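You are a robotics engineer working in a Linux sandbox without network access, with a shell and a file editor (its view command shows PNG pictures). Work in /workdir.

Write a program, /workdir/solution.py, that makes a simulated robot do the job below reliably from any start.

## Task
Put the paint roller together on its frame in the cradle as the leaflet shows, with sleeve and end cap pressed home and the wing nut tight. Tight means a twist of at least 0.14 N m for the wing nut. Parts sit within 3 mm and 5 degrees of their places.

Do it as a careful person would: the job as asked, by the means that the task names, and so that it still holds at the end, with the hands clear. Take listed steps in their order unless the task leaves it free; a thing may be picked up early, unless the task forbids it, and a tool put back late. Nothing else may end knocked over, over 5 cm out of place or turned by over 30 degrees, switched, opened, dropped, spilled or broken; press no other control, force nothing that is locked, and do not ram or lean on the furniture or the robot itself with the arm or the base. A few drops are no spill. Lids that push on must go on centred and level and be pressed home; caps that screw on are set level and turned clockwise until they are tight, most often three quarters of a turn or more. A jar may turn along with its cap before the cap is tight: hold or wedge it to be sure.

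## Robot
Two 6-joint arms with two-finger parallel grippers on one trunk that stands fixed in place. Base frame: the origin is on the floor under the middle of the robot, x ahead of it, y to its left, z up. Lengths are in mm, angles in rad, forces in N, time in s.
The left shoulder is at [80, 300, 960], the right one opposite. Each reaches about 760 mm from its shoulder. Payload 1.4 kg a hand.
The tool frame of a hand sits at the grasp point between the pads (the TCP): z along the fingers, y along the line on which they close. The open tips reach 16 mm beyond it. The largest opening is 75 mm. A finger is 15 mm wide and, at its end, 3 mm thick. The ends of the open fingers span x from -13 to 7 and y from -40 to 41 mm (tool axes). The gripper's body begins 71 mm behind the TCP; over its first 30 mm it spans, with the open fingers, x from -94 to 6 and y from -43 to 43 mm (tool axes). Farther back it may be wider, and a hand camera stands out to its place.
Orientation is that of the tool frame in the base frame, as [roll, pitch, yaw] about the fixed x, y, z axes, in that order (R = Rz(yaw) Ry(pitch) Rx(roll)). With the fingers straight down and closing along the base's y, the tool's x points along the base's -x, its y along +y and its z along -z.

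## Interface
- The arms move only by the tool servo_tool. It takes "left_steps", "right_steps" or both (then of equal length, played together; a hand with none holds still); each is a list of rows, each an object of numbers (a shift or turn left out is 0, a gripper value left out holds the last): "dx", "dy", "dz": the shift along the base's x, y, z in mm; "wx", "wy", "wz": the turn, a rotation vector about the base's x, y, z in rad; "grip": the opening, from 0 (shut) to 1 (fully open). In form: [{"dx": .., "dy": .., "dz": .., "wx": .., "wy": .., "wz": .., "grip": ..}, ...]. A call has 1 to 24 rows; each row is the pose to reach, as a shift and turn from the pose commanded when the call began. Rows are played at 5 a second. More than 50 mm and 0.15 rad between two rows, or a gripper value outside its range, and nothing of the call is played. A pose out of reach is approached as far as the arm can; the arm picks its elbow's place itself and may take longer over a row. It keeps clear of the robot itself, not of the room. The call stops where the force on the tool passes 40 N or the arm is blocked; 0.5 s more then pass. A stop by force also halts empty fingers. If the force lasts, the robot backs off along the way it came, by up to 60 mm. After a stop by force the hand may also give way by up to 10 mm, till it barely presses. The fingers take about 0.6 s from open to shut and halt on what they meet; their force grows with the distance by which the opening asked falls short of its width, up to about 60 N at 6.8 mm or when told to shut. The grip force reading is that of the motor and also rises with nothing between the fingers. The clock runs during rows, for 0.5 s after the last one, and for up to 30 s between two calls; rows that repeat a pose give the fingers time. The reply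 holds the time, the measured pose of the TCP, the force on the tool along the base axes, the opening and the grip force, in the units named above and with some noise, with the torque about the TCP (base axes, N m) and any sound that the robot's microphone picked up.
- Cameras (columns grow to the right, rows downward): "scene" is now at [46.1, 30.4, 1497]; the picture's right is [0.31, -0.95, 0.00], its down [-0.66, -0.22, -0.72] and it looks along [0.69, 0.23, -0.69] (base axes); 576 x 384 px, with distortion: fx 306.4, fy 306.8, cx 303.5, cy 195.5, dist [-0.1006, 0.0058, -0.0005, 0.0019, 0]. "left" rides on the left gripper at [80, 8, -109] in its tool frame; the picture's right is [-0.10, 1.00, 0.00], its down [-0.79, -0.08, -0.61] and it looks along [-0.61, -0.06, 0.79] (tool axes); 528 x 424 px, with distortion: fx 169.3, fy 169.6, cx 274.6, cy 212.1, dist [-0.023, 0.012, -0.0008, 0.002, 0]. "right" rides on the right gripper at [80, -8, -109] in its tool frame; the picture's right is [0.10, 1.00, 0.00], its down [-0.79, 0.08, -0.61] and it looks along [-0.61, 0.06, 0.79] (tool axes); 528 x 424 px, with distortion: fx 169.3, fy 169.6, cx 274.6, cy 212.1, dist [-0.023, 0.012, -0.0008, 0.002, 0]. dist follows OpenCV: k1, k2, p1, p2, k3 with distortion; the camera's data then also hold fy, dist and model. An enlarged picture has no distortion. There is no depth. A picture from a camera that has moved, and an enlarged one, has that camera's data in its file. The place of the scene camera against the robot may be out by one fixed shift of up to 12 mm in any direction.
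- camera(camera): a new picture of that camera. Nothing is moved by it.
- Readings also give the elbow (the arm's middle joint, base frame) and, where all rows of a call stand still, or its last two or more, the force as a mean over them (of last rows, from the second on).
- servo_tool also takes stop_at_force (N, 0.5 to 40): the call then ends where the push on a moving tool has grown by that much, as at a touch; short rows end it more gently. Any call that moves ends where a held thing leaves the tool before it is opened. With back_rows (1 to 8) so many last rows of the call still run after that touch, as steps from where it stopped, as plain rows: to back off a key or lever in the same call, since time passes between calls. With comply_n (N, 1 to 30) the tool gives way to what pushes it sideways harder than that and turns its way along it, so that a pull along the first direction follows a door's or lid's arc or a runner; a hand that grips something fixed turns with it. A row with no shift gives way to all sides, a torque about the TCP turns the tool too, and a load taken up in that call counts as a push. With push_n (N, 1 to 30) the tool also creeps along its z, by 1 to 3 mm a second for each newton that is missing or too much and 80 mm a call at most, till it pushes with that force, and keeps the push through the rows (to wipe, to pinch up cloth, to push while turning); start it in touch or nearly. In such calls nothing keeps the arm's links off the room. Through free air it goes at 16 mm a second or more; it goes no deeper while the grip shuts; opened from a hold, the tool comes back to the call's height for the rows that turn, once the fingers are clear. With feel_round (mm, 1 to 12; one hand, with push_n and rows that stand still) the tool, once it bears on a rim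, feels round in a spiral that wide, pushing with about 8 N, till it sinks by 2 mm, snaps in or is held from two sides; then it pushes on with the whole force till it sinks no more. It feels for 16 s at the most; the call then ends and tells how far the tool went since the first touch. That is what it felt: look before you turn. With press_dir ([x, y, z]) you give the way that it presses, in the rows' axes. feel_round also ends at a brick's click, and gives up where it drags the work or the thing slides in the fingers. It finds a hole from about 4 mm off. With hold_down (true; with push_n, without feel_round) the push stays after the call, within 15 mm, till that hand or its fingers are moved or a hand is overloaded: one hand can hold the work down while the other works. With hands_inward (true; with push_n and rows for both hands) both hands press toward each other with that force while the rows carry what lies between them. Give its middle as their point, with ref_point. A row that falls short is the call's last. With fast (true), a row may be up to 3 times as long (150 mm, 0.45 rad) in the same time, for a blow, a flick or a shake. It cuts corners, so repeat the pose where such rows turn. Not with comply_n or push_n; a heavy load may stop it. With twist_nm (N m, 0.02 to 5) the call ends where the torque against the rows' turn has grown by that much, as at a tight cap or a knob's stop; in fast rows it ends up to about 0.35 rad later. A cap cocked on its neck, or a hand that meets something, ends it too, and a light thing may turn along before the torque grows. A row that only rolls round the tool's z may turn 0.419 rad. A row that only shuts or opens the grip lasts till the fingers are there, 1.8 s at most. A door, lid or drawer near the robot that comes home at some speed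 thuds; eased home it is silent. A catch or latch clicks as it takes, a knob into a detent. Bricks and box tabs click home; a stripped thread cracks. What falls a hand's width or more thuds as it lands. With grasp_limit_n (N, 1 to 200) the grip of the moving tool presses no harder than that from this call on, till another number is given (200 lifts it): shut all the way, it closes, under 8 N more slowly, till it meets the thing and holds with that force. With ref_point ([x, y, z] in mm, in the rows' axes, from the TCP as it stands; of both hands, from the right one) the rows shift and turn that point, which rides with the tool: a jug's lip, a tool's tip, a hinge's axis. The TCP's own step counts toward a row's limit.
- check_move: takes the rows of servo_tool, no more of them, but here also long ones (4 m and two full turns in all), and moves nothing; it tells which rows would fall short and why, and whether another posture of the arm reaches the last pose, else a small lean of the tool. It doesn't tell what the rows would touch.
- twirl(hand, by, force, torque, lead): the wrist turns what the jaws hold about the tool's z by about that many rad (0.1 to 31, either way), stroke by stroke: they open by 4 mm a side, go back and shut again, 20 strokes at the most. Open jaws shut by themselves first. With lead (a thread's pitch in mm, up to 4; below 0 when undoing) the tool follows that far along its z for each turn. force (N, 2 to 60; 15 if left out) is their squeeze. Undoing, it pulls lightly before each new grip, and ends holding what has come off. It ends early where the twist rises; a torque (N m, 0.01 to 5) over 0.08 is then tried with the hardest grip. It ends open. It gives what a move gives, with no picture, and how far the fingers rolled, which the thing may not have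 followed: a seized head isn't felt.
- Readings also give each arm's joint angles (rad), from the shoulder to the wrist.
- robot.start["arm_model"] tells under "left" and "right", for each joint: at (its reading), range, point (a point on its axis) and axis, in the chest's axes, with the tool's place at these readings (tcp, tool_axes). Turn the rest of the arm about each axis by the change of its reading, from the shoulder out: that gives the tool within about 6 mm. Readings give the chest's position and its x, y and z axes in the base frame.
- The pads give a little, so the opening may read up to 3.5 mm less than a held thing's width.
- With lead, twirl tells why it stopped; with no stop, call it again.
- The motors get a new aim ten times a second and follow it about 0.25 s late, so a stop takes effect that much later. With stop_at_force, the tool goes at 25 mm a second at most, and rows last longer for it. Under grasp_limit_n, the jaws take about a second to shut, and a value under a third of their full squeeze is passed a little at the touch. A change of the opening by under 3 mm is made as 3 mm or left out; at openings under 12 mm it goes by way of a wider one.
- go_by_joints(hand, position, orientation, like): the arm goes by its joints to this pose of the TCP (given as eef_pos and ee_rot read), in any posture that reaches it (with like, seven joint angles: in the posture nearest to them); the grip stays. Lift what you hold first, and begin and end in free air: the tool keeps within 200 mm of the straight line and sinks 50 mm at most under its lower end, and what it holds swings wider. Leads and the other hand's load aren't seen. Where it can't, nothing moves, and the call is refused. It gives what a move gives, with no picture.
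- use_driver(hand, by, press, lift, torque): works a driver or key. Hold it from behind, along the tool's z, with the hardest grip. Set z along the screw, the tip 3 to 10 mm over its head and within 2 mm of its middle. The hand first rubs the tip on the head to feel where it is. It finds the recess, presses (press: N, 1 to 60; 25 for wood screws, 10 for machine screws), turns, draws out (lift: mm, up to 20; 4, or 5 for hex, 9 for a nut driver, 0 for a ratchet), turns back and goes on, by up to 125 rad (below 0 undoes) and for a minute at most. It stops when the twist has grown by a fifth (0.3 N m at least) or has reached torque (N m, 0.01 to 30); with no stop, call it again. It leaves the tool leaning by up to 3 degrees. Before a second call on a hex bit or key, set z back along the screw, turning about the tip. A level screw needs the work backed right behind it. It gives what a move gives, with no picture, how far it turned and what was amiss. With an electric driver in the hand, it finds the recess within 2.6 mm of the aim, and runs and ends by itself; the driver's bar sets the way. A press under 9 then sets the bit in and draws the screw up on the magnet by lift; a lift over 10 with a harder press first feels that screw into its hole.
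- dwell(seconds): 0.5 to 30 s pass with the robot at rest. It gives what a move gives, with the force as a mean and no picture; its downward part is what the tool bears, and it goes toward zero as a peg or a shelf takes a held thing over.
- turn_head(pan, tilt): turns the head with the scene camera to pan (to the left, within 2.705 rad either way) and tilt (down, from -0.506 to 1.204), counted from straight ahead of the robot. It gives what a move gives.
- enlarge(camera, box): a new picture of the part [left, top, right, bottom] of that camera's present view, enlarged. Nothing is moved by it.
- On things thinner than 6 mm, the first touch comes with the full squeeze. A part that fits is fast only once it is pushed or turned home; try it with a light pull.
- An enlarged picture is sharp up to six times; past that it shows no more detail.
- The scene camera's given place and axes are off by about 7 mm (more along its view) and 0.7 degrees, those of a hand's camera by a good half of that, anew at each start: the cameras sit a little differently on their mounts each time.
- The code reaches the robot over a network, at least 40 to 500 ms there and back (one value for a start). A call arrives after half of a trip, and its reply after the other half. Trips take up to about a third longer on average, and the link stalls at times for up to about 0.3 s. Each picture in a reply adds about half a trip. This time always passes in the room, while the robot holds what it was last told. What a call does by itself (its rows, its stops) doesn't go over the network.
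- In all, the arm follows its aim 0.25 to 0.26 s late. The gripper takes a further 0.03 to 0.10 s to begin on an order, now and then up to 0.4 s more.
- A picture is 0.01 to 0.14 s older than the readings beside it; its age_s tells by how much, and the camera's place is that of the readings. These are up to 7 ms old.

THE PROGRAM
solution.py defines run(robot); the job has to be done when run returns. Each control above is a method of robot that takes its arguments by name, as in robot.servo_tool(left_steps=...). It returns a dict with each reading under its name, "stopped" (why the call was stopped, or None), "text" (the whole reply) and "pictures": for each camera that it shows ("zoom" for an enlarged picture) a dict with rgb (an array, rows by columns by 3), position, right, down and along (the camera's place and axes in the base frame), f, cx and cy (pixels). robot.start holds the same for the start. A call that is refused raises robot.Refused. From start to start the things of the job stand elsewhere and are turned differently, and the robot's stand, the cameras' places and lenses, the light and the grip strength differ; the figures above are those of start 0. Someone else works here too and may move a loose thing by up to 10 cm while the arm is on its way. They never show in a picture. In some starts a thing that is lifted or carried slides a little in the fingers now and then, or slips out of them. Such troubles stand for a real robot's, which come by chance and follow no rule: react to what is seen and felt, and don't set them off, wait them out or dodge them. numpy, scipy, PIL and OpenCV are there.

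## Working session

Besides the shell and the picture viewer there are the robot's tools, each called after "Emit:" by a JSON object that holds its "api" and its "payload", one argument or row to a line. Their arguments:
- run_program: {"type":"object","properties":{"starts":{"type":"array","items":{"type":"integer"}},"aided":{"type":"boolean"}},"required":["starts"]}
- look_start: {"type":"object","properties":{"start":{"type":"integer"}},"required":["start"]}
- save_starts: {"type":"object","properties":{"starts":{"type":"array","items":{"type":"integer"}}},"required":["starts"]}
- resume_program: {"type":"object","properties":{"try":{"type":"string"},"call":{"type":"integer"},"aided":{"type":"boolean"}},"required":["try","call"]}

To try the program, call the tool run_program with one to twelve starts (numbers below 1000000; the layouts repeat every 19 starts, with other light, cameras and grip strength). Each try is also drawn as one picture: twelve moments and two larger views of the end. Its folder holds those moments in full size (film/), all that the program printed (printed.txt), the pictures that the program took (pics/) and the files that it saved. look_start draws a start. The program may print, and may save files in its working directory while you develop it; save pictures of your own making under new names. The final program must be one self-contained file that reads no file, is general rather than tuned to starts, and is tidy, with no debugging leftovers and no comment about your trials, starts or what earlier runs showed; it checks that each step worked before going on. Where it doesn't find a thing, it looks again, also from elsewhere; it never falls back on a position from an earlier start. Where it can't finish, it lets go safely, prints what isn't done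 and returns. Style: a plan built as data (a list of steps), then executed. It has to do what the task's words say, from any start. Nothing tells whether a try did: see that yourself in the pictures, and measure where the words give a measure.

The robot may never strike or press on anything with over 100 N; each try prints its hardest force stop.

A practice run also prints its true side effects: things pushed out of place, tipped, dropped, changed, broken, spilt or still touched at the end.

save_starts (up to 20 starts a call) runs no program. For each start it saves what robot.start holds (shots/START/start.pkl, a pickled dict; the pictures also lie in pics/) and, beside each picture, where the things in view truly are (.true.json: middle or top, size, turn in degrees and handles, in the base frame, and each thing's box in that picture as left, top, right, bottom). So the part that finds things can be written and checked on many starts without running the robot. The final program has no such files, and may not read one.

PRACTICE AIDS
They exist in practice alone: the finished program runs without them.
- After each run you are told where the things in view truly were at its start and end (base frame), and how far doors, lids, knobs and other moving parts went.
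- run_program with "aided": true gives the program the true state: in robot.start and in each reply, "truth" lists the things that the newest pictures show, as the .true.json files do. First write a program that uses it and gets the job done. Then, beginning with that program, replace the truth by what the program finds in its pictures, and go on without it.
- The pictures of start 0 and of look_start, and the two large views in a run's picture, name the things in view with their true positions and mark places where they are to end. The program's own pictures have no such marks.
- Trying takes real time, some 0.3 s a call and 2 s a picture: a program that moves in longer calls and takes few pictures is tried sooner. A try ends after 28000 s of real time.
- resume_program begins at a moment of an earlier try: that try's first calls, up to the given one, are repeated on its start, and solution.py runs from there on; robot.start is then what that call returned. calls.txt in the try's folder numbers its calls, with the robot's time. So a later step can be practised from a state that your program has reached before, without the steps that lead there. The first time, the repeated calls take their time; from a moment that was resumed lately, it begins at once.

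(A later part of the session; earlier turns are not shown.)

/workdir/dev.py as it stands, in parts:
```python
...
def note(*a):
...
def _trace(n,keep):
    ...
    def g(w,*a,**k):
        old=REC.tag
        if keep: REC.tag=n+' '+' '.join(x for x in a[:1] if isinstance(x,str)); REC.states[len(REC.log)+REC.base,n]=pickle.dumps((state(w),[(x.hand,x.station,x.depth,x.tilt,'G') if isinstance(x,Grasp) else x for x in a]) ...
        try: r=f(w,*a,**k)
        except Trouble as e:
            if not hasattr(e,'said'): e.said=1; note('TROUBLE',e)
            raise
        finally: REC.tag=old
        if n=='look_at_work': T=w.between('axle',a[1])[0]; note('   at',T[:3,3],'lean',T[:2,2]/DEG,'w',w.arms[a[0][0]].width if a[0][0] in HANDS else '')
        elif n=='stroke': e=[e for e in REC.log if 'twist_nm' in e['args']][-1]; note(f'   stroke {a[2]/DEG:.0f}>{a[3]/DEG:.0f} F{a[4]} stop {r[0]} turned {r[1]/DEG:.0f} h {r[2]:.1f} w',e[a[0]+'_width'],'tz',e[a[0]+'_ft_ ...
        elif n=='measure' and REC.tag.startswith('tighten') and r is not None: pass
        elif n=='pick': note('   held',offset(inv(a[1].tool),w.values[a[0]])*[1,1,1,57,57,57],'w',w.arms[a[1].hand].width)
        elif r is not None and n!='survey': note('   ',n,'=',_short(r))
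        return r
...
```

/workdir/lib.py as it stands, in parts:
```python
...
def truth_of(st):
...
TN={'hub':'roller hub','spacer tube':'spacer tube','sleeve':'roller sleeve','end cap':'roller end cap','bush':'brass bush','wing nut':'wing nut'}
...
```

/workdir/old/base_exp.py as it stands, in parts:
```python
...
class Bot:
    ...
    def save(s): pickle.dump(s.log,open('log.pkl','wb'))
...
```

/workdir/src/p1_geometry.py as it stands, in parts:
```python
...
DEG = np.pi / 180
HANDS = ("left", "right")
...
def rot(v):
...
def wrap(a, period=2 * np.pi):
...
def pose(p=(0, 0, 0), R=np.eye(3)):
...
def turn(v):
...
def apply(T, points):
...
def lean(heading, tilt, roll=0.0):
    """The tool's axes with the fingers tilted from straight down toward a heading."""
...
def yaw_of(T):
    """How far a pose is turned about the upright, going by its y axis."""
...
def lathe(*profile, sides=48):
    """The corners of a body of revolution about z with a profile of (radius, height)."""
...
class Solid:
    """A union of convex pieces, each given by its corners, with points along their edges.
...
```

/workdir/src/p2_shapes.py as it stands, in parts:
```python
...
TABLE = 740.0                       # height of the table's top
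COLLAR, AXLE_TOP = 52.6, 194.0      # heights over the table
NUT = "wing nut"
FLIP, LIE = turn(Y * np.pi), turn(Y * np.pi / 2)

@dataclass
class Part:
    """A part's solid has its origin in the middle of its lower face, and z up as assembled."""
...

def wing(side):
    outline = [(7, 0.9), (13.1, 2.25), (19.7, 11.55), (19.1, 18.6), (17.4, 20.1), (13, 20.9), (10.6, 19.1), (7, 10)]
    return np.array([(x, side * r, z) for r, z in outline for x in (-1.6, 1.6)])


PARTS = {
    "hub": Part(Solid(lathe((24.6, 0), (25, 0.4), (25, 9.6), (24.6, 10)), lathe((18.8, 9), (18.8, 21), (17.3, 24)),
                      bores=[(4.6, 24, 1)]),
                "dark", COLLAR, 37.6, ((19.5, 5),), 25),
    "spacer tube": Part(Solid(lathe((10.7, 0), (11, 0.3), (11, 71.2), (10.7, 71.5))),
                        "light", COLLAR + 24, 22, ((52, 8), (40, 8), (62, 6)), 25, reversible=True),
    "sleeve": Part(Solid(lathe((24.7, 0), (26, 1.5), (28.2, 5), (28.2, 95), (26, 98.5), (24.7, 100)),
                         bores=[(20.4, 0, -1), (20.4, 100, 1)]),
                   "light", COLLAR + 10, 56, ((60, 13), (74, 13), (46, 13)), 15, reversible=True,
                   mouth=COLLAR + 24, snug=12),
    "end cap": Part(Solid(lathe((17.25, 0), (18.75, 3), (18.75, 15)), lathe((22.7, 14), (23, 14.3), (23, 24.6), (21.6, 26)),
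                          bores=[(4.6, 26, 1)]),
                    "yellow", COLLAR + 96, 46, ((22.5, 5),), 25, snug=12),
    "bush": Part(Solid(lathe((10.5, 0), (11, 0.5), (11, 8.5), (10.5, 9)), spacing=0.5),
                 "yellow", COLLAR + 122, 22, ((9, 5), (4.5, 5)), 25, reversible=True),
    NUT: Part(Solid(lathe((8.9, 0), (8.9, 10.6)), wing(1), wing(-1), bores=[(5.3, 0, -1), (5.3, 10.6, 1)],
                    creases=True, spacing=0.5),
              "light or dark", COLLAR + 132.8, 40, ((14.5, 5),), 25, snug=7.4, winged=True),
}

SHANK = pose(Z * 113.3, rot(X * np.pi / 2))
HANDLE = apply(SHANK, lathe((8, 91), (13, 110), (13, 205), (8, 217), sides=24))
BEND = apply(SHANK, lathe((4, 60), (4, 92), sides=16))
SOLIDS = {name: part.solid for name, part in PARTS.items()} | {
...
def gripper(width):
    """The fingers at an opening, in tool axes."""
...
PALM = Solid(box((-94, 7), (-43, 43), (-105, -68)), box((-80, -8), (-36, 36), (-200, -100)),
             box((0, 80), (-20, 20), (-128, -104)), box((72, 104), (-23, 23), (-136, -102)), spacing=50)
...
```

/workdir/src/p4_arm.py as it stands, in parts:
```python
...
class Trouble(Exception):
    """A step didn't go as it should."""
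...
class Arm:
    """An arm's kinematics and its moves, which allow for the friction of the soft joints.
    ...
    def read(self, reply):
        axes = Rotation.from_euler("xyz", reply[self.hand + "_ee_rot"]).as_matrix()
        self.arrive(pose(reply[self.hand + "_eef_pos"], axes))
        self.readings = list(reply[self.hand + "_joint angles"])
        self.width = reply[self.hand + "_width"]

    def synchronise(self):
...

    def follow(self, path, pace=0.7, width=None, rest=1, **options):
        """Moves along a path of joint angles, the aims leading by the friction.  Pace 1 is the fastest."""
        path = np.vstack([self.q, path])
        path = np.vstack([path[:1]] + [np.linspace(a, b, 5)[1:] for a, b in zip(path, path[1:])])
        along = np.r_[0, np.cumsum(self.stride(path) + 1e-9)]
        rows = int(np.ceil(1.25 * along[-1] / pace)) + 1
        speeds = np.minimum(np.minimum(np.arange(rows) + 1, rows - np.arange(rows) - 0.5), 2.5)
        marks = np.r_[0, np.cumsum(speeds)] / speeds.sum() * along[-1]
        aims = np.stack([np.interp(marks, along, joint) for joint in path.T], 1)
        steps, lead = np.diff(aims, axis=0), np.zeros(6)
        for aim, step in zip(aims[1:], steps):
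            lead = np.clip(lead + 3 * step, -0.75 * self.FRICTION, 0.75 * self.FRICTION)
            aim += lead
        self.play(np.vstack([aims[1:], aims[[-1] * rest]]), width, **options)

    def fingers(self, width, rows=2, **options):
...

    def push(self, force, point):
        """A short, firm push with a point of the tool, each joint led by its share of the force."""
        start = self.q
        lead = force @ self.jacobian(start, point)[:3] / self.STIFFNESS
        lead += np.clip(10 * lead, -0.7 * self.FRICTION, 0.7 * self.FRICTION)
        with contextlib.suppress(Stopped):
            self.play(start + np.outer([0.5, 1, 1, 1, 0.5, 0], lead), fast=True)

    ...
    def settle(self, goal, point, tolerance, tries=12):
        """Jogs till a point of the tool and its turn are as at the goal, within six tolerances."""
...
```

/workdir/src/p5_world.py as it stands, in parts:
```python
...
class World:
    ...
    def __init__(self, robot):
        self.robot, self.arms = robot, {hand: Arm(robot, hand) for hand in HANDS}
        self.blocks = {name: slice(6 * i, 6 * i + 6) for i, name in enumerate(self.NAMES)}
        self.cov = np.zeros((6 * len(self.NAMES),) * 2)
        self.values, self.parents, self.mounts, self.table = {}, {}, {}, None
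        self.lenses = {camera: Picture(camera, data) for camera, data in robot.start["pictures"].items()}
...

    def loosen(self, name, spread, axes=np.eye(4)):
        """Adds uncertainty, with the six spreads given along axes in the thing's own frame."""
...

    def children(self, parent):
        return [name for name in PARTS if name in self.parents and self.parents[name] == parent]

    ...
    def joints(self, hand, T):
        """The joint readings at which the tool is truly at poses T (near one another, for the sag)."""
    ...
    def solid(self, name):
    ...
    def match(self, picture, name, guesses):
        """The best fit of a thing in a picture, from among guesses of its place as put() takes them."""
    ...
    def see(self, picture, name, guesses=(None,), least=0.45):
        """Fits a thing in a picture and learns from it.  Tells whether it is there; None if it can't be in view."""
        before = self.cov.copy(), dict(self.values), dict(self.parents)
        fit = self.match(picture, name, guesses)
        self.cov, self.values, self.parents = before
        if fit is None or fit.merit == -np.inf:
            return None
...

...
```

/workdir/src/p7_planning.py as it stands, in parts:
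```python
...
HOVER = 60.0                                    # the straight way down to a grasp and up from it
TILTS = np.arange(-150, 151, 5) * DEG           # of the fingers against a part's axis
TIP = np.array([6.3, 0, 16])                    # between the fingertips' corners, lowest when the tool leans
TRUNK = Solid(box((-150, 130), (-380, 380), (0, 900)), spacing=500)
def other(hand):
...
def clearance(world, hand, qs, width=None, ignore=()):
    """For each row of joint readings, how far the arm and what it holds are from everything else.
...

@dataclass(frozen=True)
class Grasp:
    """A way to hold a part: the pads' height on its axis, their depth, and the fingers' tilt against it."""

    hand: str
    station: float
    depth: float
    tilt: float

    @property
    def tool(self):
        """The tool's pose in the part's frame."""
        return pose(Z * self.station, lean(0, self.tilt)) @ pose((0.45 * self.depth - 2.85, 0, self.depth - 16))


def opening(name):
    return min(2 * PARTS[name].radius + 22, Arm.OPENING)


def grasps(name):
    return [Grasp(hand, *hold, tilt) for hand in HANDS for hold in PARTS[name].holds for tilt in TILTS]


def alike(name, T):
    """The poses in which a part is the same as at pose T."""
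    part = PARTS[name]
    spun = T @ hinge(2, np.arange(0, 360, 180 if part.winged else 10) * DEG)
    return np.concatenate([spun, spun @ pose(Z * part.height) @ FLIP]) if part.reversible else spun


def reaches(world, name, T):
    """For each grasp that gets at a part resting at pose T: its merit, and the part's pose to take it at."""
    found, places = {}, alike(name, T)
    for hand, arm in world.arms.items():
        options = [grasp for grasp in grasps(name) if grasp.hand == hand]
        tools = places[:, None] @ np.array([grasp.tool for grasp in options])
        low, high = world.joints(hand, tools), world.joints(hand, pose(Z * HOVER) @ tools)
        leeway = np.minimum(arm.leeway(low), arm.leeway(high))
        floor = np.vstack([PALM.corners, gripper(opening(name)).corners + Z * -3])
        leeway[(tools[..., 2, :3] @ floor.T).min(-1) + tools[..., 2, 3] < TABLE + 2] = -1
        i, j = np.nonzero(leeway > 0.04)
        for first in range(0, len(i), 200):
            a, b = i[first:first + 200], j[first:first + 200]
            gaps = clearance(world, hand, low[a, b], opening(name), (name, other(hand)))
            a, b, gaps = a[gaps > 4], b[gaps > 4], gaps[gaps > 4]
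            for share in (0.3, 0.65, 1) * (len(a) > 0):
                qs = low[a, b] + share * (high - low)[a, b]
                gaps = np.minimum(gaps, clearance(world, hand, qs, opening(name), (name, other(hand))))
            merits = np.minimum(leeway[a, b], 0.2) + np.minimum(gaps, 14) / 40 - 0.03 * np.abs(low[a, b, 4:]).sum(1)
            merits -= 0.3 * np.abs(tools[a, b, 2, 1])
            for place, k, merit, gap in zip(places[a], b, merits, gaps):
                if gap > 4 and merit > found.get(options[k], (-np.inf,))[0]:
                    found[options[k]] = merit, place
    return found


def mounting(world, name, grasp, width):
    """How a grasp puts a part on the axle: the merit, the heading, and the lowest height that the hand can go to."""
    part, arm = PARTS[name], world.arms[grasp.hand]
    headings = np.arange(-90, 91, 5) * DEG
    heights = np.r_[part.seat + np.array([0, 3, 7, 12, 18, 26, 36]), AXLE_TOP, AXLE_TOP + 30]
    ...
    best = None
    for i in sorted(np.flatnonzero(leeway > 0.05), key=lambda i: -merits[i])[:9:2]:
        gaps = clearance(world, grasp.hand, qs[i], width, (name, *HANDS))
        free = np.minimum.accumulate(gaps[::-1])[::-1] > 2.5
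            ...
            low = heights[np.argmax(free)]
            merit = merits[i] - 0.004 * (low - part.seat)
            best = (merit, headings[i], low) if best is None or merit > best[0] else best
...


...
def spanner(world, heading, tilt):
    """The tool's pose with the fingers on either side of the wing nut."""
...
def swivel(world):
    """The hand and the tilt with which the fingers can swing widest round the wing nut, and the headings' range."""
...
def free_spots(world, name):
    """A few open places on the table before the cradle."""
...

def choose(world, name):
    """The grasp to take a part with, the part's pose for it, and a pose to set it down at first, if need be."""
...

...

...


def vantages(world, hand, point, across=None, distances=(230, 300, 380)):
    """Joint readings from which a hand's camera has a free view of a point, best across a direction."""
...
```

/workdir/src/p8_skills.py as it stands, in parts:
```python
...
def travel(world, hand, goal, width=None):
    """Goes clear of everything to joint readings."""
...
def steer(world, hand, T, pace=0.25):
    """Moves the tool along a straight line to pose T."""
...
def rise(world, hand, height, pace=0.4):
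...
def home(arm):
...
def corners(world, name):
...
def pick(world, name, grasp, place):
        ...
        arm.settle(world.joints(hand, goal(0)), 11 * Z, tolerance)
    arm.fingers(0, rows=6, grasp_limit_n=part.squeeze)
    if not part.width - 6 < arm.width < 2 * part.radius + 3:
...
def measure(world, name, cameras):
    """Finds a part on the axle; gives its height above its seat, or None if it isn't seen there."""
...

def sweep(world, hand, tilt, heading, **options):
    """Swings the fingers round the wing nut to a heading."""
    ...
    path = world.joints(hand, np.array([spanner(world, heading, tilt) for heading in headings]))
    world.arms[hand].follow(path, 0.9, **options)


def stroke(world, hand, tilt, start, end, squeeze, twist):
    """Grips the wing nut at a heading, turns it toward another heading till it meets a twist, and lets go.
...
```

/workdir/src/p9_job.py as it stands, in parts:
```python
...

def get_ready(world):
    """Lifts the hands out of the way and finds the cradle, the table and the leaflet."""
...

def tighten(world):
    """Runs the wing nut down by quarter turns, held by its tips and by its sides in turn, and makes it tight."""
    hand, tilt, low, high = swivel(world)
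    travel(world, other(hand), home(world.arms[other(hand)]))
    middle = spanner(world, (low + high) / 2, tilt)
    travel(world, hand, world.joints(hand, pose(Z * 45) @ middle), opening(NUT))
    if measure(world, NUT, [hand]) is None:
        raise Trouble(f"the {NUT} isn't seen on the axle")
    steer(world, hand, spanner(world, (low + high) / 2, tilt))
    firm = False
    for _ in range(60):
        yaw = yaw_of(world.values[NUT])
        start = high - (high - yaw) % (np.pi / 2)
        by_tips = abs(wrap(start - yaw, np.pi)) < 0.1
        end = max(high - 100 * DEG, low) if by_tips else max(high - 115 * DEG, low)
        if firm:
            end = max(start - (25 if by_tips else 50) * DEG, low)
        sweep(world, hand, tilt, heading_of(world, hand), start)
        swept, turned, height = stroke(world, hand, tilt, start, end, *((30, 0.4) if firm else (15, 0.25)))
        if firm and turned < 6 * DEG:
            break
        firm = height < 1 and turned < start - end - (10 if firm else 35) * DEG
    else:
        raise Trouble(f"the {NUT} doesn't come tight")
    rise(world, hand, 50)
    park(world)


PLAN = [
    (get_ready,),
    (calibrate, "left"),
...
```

```bash
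cd /workdir
python3 - <<'E'
def sub(f,a,b,n=1):
    s=open(f).read(); assert s.count(a)>=1,(f,a); open(f,'w').write(s.replace(a,b) if n==0 else s.replace(a,b,n))
sub('src/p4_arm.py','rest=1, **options):','rest=1):')
sub('src/p4_arm.py','aims[[-1] * rest]]), width, **options)','aims[[-1] * rest]]), width)')
sub('src/p4_arm.py','''        self.width = reply[self.hand + "_width"]
''','''        self.width, self.squeeze = reply[self.hand + "_width"], reply[self.hand + "_finger_force"]
        self.twist = reply[self.hand + "_ft_torque"][2]
''')
sub('src/p4_arm.py','''    def push(''','''    def grip(self, squeeze):
        """Shuts the fingers till they hold with a force, or move no more."""
        for _ in range(5):
            before = self.width
            self.fingers(0, rows=6, grasp_limit_n=squeeze)
            if self.squeeze > 0.7 * squeeze or before - self.width < 1:
                break

    def push(''')
sub('src/p8_skills.py','arm.fingers(0, rows=6, grasp_limit_n=part.squeeze)','arm.grip(part.squeeze)')
s=open('src/p8_skills.py').read()
a=s.index('def stroke')
s=s[:a]+'''def stroke(world, hand, tilt, start, end, squeeze):
    """Grips the wing nut at a heading, turns the hand to another and lets go.  The squeeze limits the twist.

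    Gives the twist at the end, how far the nut has turned, and its height above its seat.
    """
    arm, before, half = world.arms[hand], yaw_of(world.values[NUT]), (start - end) / 2
    sweep(world, hand, tilt, start)
    arm.settle(world.joints(hand, spanner(world, start, tilt)), 4 * Z, [4, 3, 4, 0.1, 0.1, 0.15], tries=4)
    arm.grip(squeeze)
    sweep(world, hand, tilt, end)
    twist = arm.twist
    arm.fingers(opening(NUT))
    height = find_nut(world, hand)
    return twist, half + wrap(before - yaw_of(world.values[NUT]) - half, np.pi), height
'''
s=s.replace('heading, **options):','heading):').replace('0.9, **options)','0.9)')
s=s.replace('''def sweep(''','''def find_nut(world, hand):
    """Finds the wing nut on the axle; gives its height above its seat."""
    for camera in (hand, hand, "scene"):
        height = measure(world, NUT, [camera])
        if height is not None:
            return height
        world.loosen(hand + " offset", np.full(6, 0.005))
    raise Trouble(f"the {NUT} isn't seen on the axle")


def sweep(''')
open('src/p8_skills.py','w').write(s)
s=open('src/p9_job.py').read()
a=s.index('def tighten'); b=s.index('PLAN = [')
s=s[:a]+'''def tighten(world):
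    """Runs the wing nut down by quarter turns, held by its tips and by its sides in turn, and makes it tight."""
    hand, tilt, low, high = swivel(world)
    middle = spanner(world, (low + high) / 2, tilt)
    travel(world, other(hand), home(world.arms[other(hand)]))
    travel(world, hand, world.joints(hand, pose(Z * 45) @ middle), opening(NUT))
    find_nut(world, hand)
    steer(world, hand, spanner(world, (low + high) / 2, tilt))
    down = False
    for _ in range(70):
        yaw = yaw_of(world.values[NUT])
        if down:
            # Fingers that close at a slant to the wings bear on them squarely, and can't slip off.
            starts = np.linspace(low + 25 * DEG, high, 30)
            slants = (yaw + 90 * DEG - starts) % np.pi
            best = np.argmin(np.abs(slants - 40 * DEG) + 0.2 * np.abs(starts - (low + high) / 2))
            start, squeeze = starts[best], 20 if slants[best] < 60 * DEG else 40
            end = start - np.clip(90 * DEG - slants[best], 10 * DEG, 25 * DEG)
        else:
            start, squeeze = high - (high - yaw) % (90 * DEG), 15
            end = max(high - (100 if abs(wrap(start - yaw, np.pi)) < 0.1 else 115) * DEG, low)
        twist, turned, height = stroke(world, hand, tilt, start, end, squeeze)
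        if down and twist > TIGHT and turned < 8 * DEG:
            rise(world, hand, 50)
            return
        down = height < 1.5 and (twist > TIGHT or turned < max(start - end - 35 * DEG, (start - end) / 2))
    raise Trouble(f"the {NUT} doesn't come tight")


'''+s[b:]
s=s.replace('''def get_ready''','''TIGHT = 0.3     # N m as read: the twist asked for, and the joints' friction with a margin


def get_ready''')
open('src/p9_job.py','w').write(s)
s=open('dev.py').read()
a=s.index("        elif n=='stroke'"); b=s.index("        elif n=='measure'")
s=s[:a]+"""        elif n=='stroke': e=[e for e in REC.log if e['name']=='servo_tool'][-2]; note(f'   stroke {a[2]/DEG:.0f}>{a[3]/DEG:.0f} F{a[4]} tz {r[0]} turned {r[1]/DEG:.0f} h {r[2]:.1f} w',e[a[0]+'_width'],'yaw',round(yaw_of(w.values[NUT])/DEG%180))\n"""+s[b:]
open('dev.py','w').write(s)
E
python3 - <<'E'
from lib import *
for st in (0,3,5,10,12,13,14):
    tr=truth_of(st); c=np.array(tr['roller frame']['centre'])+[0,102,0]
    print(st,c[:2],{n[:4]:(tuple((np.array(tr[TN[n]]['centre'])-c)[:2].round().astype(int).tolist()),round(tr[TN[n]]['yaw']),round(tr[TN[n]]['tilt'])) for n in PARTS})
ims=[Image.open(f'shots/{st}/pics/000_scene.png').crop((100,0,576,330)) for st in (0,5,12,13,14,10)]
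W=Image.new('RGB',(476*3,660))
for i,im in enumerate(ims): W.paste(im,(476*(i%3),330*(i//3)))
W.save('v/m1.png')
E
python3 build.py dev
```

```text
0 [660.  95.] {'hub': ((-197, -140), -159, 0), 'spac': ((-208, 112), 96, 0), 'slee': ((-57, 262), 129, 90), 'end ': ((-155, 6), -31, 0), 'bush': ((-160, -204), 44, 0), 'wing': ((-63, -122), 149, 90)}
3 [610.  95.] {'hub': ((-102, 59), -104, 0), 'spac': ((-132, 135), -55, 0), 'slee': ((10, 282), 106, 90), 'end ': ((-57, 157), -20, 0), 'bush': ((-115, -117), 39, 0), 'wing': ((-157, -30), -125, 90)}
5 [610. -55.] {'hub': ((-68, 298), -74, 0), 'spac': ((-55, 178), -132, 0), 'slee': ((80, 23), 166, 90), 'end ': ((-132, -113), -143, 0), 'bush': ((-117, -321), 124, 0), 'wing': ((-102, -236), 107, 90)}
10 [610. 145.] {'hub': ((-52, 217), -166, 0), 'spac': ((-38, 85), 134, 0), 'slee': ((27, 179), 8, 90), 'end ': ((-117, -203), 105, 0), 'bush': ((-97, 21), -178, 0), 'wing': ((-236, -14), -86, 90)}
12 [510.  95.] {'hub': ((33, 96), 159, 0), 'spac': ((-105, -217), -15, 0), 'slee': ((-163, 135), 1, 90), 'end ': ((-131, -38), -82, 0), 'bush': ((74, -40), -179, 0), 'wing': ((-152, 41), 97, 90)}
13 [510. -55.] {'hub': ((-186, -99), 106, 0), 'spac': ((79, 148), -59, 0), 'slee': ((-49, 280), -79, 90), 'end ': ((-167, 20), 61, 0), 'bush': ((-97, -2), 25, 0), 'wing': ((-46, -332), 142, 90)}
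14 [560.  45.] {'hub': ((-171, 4), 48, 0), 'spac': ((82, -93), -101, 0), 'slee': ((51, 111), 36, 90), 'end ': ((-66, 209), -12, 0), 'bush': ((-122, -296), -134, 0), 'wing': ((-52, -21), 96, 90)}
1764 lines
```

View /workdir/v/m1.png

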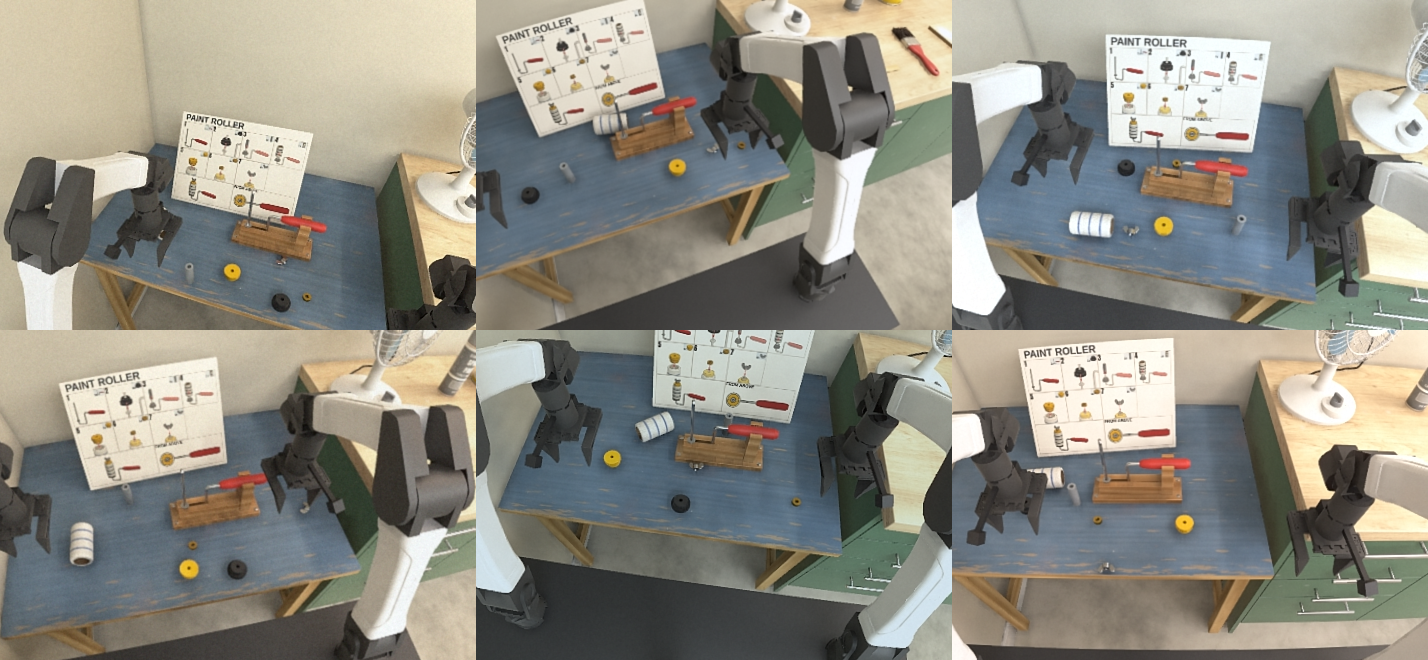

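```bash
cd /workdir
cp -r src old/src_0610; cat src/p6_survey.py
```

```text
# --------------------------------------------------------------------------------------- survey

ON_TABLE = [0.3, 0.003, 0.003]      # spreads of the height and the lean of a thing that rests on the table


def blobs(mask, weights=1):
    """The pixels of each patch of a mask, the stoutest first."""
    labels = cv2.connectedComponents(mask.astype(np.uint8))[1]
    depth = weights * cv2.distanceTransform(mask.astype(np.uint8), cv2.DIST_L2, 3)
    bulk = np.bincount(labels.ravel(), depth.ravel() ** 3) / np.bincount(labels.ravel()) ** 0.5
    return [np.argwhere(labels == i)[:, ::-1] for i in 1 + np.argsort(-bulk[1:])[:10]]


def opened(mask, size=5):
    """A mask without its thin streaks and with its cracks filled."""
    disc = cv2.getStructuringElement(cv2.MORPH_ELLIPSE, (size, size))
    return cv2.morphologyEx(cv2.morphologyEx(mask.astype(np.uint8), cv2.MORPH_OPEN, disc), cv2.MORPH_CLOSE, disc)


def cast(world, picture, pixels, height):
    """Where the rays through some pixels meet a level plane."""
    K = np.array([[picture.f[0], 0, picture.c[0]], [0, picture.f[1], picture.c[1]], Z])
    flat = cv2.undistortPoints(np.array(pixels, float).reshape(-1, 1, 2), K, picture.dist)[:, 0]
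    T = world.place(picture.camera + " camera")
    rays = np.c_[flat, np.ones(len(flat))] @ T[:3, :3].T
    return T[:3, 3] + rays * (height - T[2, 3]) / np.minimum(rays[:, 2:], -0.05)


def shadow(picture, T, pieces, margin=0):
    """The mask of the pixels that convex pieces at pose T (camera axes) cover."""
    mask = np.zeros(picture.size[::-1], np.uint8)
    for piece in pieces:
        points = apply(T, piece)
        if points[:, 2].max() > 0:
            hull = cv2.convexHull(picture.project(points).round().astype(np.int32))
            cv2.fillConvexPoly(mask, hull, 1)
    return cv2.dilate(mask, np.ones((2 * margin + 1,) * 2, np.uint8)) > 0


def find_cradle(world, picture):
    """Fits the cradle, which the frame's red handle gives away, and the axle."""
    red, green, blue = picture.smooth.transpose(2, 0, 1)
    middle = HANDLE.mean(0)
    for blob in blobs(red > 1.9 * np.maximum(green, blue) + 10)[:4]:
        points = cast(world, picture, blob, TABLE + middle[2])
        centre = points.mean(0)
        along = np.linalg.eigh(np.cov(points[:, :2].T) + np.eye(2))[1][:, 1]
        places = [pose(centre, rot(Z * np.arctan2(-way * along[0], way * along[1]))) @ pose(-middle) for way in (1, -1)]
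        guesses = [(None, T, [12, 12, 0, 0, 0, 0.08], middle) for T in places]
        zoom = world.shoot("scene", np.vstack([apply(T, SOLIDS["cradle"].corners) for T in places]))
        if world.see(zoom, "cradle", guesses):
            world.put("axle", "cradle", np.eye(4), [0.5, 0.5, 0.2, 0.008, 0.008, 0], Z * COLLAR)
            zoom = world.shoot("scene", apply(world.place("axle"), np.vstack([SOLIDS["cradle"].corners, Z * AXLE_TOP])))
            return world.see(zoom, "cradle") and world.see(zoom, "axle")
    return False


def tint(colours):
    logs = np.log(colours + 8)
    return logs - logs.mean(-1, keepdims=True)


def find_table(world, picture):
    """The table's extent, from the patch that is as blue as the top round the cradle."""
    ring = apply(world.place("cradle"), lathe((130, 0), (170, 0)) - Y * 80)
    pixels = picture.project(apply(inv(world.place("scene camera")), ring))
    top = np.percentile(tint(picture.colours(pixels[None])) @ (Z - X), 75)
    points = cast(world, picture, blobs(opened(tint(picture.smooth) @ (Z - X) > top - 0.12))[0], TABLE)
    world.table = np.percentile(points[:, :2], [0.1, 99.9], axis=0)


def find_leaflet(world, picture):
    """Fits the leaflet's board, which stands somewhere behind the cradle."""
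    xs = np.arange(world.place("cradle")[0, 3] + 60, world.table[1, 0] - 100, 50)
    ys = np.arange(world.table[0, 1] + 210, world.table[1, 1] - 190, 50)
    return world.see(picture, "leaflet", [(None, pose((x, y, TABLE)), [22, 22, 0, 0, 0.01, 0.12]) for x in xs for y in ys])


def oddities(world, picture, dismissed):
    """The patches of a picture that are on the table and aren't its top or anything known."""
    back = inv(world.place(picture.camera + " camera"))
    top = box(*(world.table + [[8], [-8]]).T, [TABLE])
    free = shadow(picture, back, [np.linspace(top[:2], top[2:], 9).reshape(-1, 3)])
    for solid, T, _ in world.screens(picture.camera):
        free &= ~shadow(picture, T, solid.pieces, 2 if solid in SOLIDS.values() else 10)
    if not free.any():
        return []
    plain = np.where(free[..., None], picture.rgb, np.median(picture.rgb[free], axis=0)).astype(np.uint8)
    ground = cv2.medianBlur(plain, 61).astype(np.float32)
    lighter = np.log((picture.smooth.sum(2) + 24) / (ground.sum(2) + 24))
    tinted = np.linalg.norm(tint(picture.smooth) - tint(ground), axis=2)
    odd = tinted + 0.4 * np.maximum(lighter, -lighter - 0.3) > 0.13
    chipped = (tinted > 0.24) & (tinted < 0.6) & (lighter > 0)      # where the top's paint is off
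    for points in dismissed:
        free &= ~shadow(picture, back, [points], 2)
    return blobs(opened(odd & free), 1 - 0.7 * chipped)


def resting(name, where, spread):
    """Guesses of how a part rests on the table, with its middle on the ray that where(height) follows."""
    part, guesses = PARTS[name], []
    for T, period in part.rests():
        middle = apply(T, Z * part.height / 2)
        spot = where(TABLE + middle[2]) - middle
        for yaw in np.arange(0, period, np.pi / 8) if period else [0]:
            guesses.append((None, pose(spot, rot(Z * yaw)) @ T, [spread, spread, *ON_TABLE, 0.15 * (period > 0)],
                            Z * part.height / 2))
    return guesses


def identify(world, picture, blob, names):
    """Takes a close look at a patch, and keeps the one of these parts that fits it best."""
    def where(height):
        return cast(world, picture, blob.mean(0), height)[0]

    points = cast(world, picture, blob, TABLE)
    size = norm(np.ptp(points, axis=0))
    zoom = world.shoot(picture.camera, where(TABLE + 15) + box(*[(-45, 45)] * 2, [0]))
    fits = []
    for name in names:
        if size < 3.5 * norm(np.ptp(SOLIDS[name].corners, axis=0)):
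            fit = world.match(zoom, name, resting(name, where, 4 + 0.06 * size))
            world.forget(name)
            if fit is not None and fit.merit > 0.6 - 0.15 * PARTS[name].winged and fit.colour() in PARTS[name].colours:
                fits.append(fit)
    if fits:
        world.accept(max(fits, key=lambda fit: fit.merit))
    return bool(fits)


def find_parts(world, picture, names, patience=10):
    """Searches a picture of the table for those of these parts whose place isn't known."""
    dismissed = []
    while len(dismissed) < patience and (missing := [name for name in names if name not in world.values]):
        patches = oddities(world, picture, dismissed)
        if not patches:
            break
        if not identify(world, picture, patches[0], missing):
            dismissed.append(cast(world, picture, patches[0], TABLE))
    return all(name in world.values for name in names)
```

```bash
cd /workdir; python3 - <<'E'
def sub(f,a,b,n=1):
    s=open(f).read(); assert s.count(a)>=1,(f,a); open(f,'w').write(s.replace(a,b) if n==0 else s.replace(a,b,n))
def cut(f,a,b,new):
    s=open(f).read(); i=s.index(a); j=s.index(b,i) if b else len(s); open(f,'w').write(s[:i]+new+s[j:])
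f='src/p2_shapes.py'
cut(f,'@dataclass\nclass Part','def wing(','''@dataclass(frozen=True)
class Hold:
    """A place for the fingers on a part.  Only plain ones, across its axis, serve for mounting it."""

    station: float              # height on the part's axis
    depth: float                # how far that lies behind the fingertips
    width: float                # between the fingers
    side: float = 0             # how far off the axis: on the wall, with one finger in the bore
    roll: float = 0             # how far the fingers' line is turned toward the axis

    @property
    def plain(self):
        return not self.side and not self.roll

    @property
    def opening(self):
        return min(self.width + 22, 75)

    @property
    def entry(self):
        """The way along the part's axis by which the fingers come in."""
        return 24 if self.side else 0


@dataclass
class Part:
    """A part's solid has its origin in the middle of its lower face, and z up as assembled."""

    solid: Solid
    colours: str                # how it may look: "yellow", "dark" or "light"
    seat: float                 # height over the table at which its lower face belongs
    holds: list                 # the best first
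    squeeze: float = 25         # N
    reversible: bool = False    # the same either way up
    mouth: float = AXLE_TOP     # height at which it begins to be guided
    snug: float = 0             # how far above its seat it stays till it is pressed or screwed home
    winged: bool = False        # not round

    def __post_init__(self):
        self.height = self.solid.corners[:, 2].max()
        self.radius = self.solid.corners[:, 1].max()
        self.width = self.holds[0].width

    def rests(self):
        """The ways it can rest on the table, upright and lying first: the pose of each, and the period of its yaw."""
        rests = [(np.eye(4), np.pi if self.winged else 0), (LIE, np.pi if self.reversible else 2 * np.pi)]
        if not self.reversible:
            rests.append((FLIP, rests[0][1]))
        if self.winged:
            rests += [(LIE @ turn(Z * roll), 2 * np.pi) for roll in (-0.37, 0.37)]
        middle = pose(-Z * self.height / 2)
        return [(pose(-Z * apply(T @ middle, self.solid.corners)[:, 2].min()) @ T @ middle, period)
                for T, period in rests]


''')
cut(f,'PARTS = {','SHANK =','''PARTS = {
    "hub": Part(Solid(lathe((24.6, 0), (25, 0.4), (25, 9.6), (24.6, 10)), lathe((18.8, 9), (18.8, 21), (17.3, 24)),
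                      bores=[(4.6, 24, 1)]),
                "dark", COLLAR, [Hold(19.5, 5, 37.6)]),
    "spacer tube": Part(Solid(lathe((10.7, 0), (11, 0.3), (11, 71.2), (10.7, 71.5))),
                        "light", COLLAR + 24, [Hold(52, 8, 22), Hold(40, 8, 22), Hold(62, 6, 22)], reversible=True),
    "sleeve": Part(Solid(lathe((24.7, 0), (26, 1.5), (28.2, 5), (28.2, 95), (26, 98.5), (24.7, 100)),
                         bores=[(20.4, 0, -1), (20.4, 100, 1)]),
                   "light", COLLAR + 10, [Hold(station, 13, 56) for station in (60, 74, 46)]
                   + [Hold(92, 6, 7, side) for side in (-23.5, 23.5)],
                   squeeze=15, reversible=True, mouth=COLLAR + 24, snug=12),
    "end cap": Part(Solid(lathe((17.25, 0), (18.75, 3), (18.75, 15)), lathe((22.7, 14), (23, 14.3), (23, 24.6), (21.6, 26)),
                          bores=[(4.6, 26, 1)]),
                    "yellow", COLLAR + 96, [Hold(22.5, 5, 46)], snug=12),
    "bush": Part(Solid(lathe((10.5, 0), (11, 0.5), (11, 8.5), (10.5, 9)), spacing=0.5),
                 "yellow", COLLAR + 122, [Hold(9, 5, 22), Hold(4.5, 5, 22)], reversible=True),
    NUT: Part(Solid(lathe((8.9, 0), (8.9, 10.6)), wing(1), wing(-1), bores=[(5.3, 0, -1), (5.3, 10.6, 1)],
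                    creases=True, spacing=0.5),
              "light or dark", COLLAR + 132.7, [Hold(14.5, 5, 40), Hold(10.5, 5, 40)]
              + [Hold(8, 4, 14, roll=roll) for roll in (-np.pi / 2, np.pi / 2)], snug=7.5, winged=True),
}

''')
f='src/p7_planning.py'
cut(f,'@dataclass(frozen=True)\nclass Grasp','def alike','''@dataclass(frozen=True)
class Grasp:
    """A way to hold a part: the hand, the hold, and the fingers' tilt about the line on which they close."""

    hand: str
    hold: Hold
    tilt: float

    @functools.cached_property
    def tool(self):
        """The tool's pose in the part's frame."""
        hold = self.hold
        pads = pose((0, hold.side, hold.station), rot(X * hold.roll) @ lean(0, self.tilt))
        return pads @ pose((0.45 * hold.depth - 2.85, 0, hold.depth - 16))

    @property
    def before(self):
        """The tool's pose in the part's frame, before the fingers come in along its axis."""
        return pose(Z * self.hold.entry) @ self.tool


''')
cut(f,'def reaches','def mounting','''def reaches(world, name, T):
    """For each grasp that gets at a part resting at pose T: its merit, and the part's pose to take it at."""
    found, places = {}, alike(name, T)
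    for (hand, arm), hold in itertools.product(world.arms.items(), PARTS[name].holds):
        options = [Grasp(hand, hold, tilt) for tilt in TILTS if abs(tilt) < 61 * DEG or not hold.side]
        tools = places[:, None] @ np.array([grasp.tool for grasp in options])
        outside = places[:, None] @ np.array([grasp.before for grasp in options])
        qs = np.array([world.joints(hand, tools)]
                      + [world.joints(hand, pose(Z * height) @ outside) for height in HOVER * np.array([0.1, 0.3, 0.65, 1])])
        leeway = np.minimum(arm.leeway(qs).min(0), arm.leeway(world.joints(hand, pose(Z * HOVER) @ tools)))
        floor = np.vstack([PALM.corners, gripper(hold.opening).corners + Z * -3])
        leeway[(tools[..., 2, :3] @ floor.T).min(-1) + tools[..., 2, 3] < TABLE + 2] = -1
        i, j = np.nonzero(leeway > 0.04)
        for first in range(0, len(i), 200):
            a, b = i[first:first + 200], j[first:first + 200]
            gaps = np.full(len(a), np.inf)
            for q in qs:
                if len(a):
                    gaps = np.minimum(gaps, clearance(world, hand, q[a, b], hold.opening, (name, other(hand))))
                    a, b, gaps = a[gaps > 3], b[gaps > 3], gaps[gaps > 3]
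            merits = np.minimum(leeway[a, b], 0.2) + np.minimum(gaps, 14) / 40 - 0.03 * np.abs(qs[0, a, b, 4:]).sum(1)
            merits -= 0.3 * np.abs(tools[a, b, 2, 1]) * (not hold.side) + 0.2 * (not hold.plain)
            for place, k, merit in zip(places[a], b, merits):
                if merit > found.get(options[k], (-np.inf,))[0]:
                    found[options[k]] = merit, place
    return found


''')
cut(f,'def mounting','    headings = np','''def mounting(world, name, grasp):
    """How a grasp puts a part on the axle: the merit, the heading, and the lowest height that the hand can go to."""
    if not grasp.hold.plain or not 20 * DEG < grasp.tilt < 120 * DEG:
        return None
    part, arm = PARTS[name], world.arms[grasp.hand]
''')
sub(f,'qs[i], width, (name, *HANDS))','qs[i], part.width + 14, (name, *HANDS))')
sub(f,'merit = merits[i] - 0.004 * (low - part.seat)','merit = merits[i] - 0.004 * (low - part.seat) - 0.05 * part.holds.index(grasp.hold)')
sub(f,'opening(NUT)','SPAN')
sub(f,'TIP = np','SPAN = PARTS[NUT].holds[0].opening               # of the fingers while they swing round the wing nut\nTIP = np')
cut(f,'def choose','def vantages','''def stagings(world, name):
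    """Open places to set a part down, the best first: for each, what reaches() gives."""
    part = PARTS[name]
    for spot in free_spots(world, name):
        for rest, period in part.rests()[:2]:
            for yaw in np.arange(0, period, np.pi / 6) if period else [0]:
                puts = reaches(world, name, pose(spot, rot(Z * yaw)) @ rest)
                rolls = period and not part.winged
                yield {grasp: (merit - 0.15 * bool(rolls), place) for grasp, (merit, place) in puts.items()
                       if not grasp.hold.side or place[2, 2] > 0.9}


def choose(world, name, takes, aside=False):
    """The best of some grasps on a part, with a pose to set it down at for a better one if need be, or if it goes aside."""
    @functools.cache
    def fitness(grasp):
        way = mounting(world, name, grasp)
        return -np.inf if way is None else way[0]

    plans = [] if aside else [(merit + fitness(grasp), grasp, None) for grasp, (merit, _) in takes.items()]
    enough = min(0.45, max([merit for merit, _ in takes.values()], default=-np.inf) + 0.1)
    places = stagings(world, name)
    while max([plan[0] for plan in plans], default=-np.inf) < enough and (puts := next(places, None)) is not None:
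        onward = max([merit + fitness(grasp) for grasp, (merit, _) in puts.items()], default=-np.inf)
        for grasp in puts.keys() & takes.keys():
            merit = min(puts[grasp][0], takes[grasp][0]) + 0.15
            plans.append((min(merit, onward) - 0.05 if onward > -np.inf else merit - 1, grasp, puts[grasp][1]))
    merit, grasp, stage = max(plans, key=lambda plan: plan[0], default=(-np.inf, None, None))
    if merit == -np.inf:
        raise Trouble(f"no hand can get at the {name}")
    return grasp, stage


''')
f='src/p5_world.py'
sub(f,'''        before = self.cov.copy(), dict(self.values), dict(self.parents)
        fit = self.match(picture, name, guesses)
        self.cov, self.values, self.parents = before
''','''        with self.supposing():
            fit = self.match(picture, name, guesses)
''')
sub(f,'''    def children(''','''    @contextlib.contextmanager
    def supposing(self):
        """Undoes whatever is put meanwhile."""
        before = self.cov.copy(), dict(self.values), dict(self.parents)
        yield
        self.cov, self.values, self.parents = before

    def children(''')
sub(f,'''self.mounts, self.table = {}, {}, {}, None''','''self.mounts, self.grasps, self.table = {}, {}, {}, {}, None''')
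E
grep -n "opening(" src/*.py
```

```text
src/p2_shapes.py:26:    def opening(self):
src/p8_skills.py:147:    travel(world, hand, world.joints(hand, goal(HOVER)), opening(name))
src/p8_skills.py:160:        let_go(world, hand, opening(name), HOVER)
src/p8_skills.py:187:    let_go(world, hand, opening(name), HOVER)
src/p8_skills.py:302:    arm.fingers(opening(NUT))
src/p9_job.py:76:    travel(world, hand, world.joints(hand, pose(Z * 45) @ middle), opening(NUT))
```

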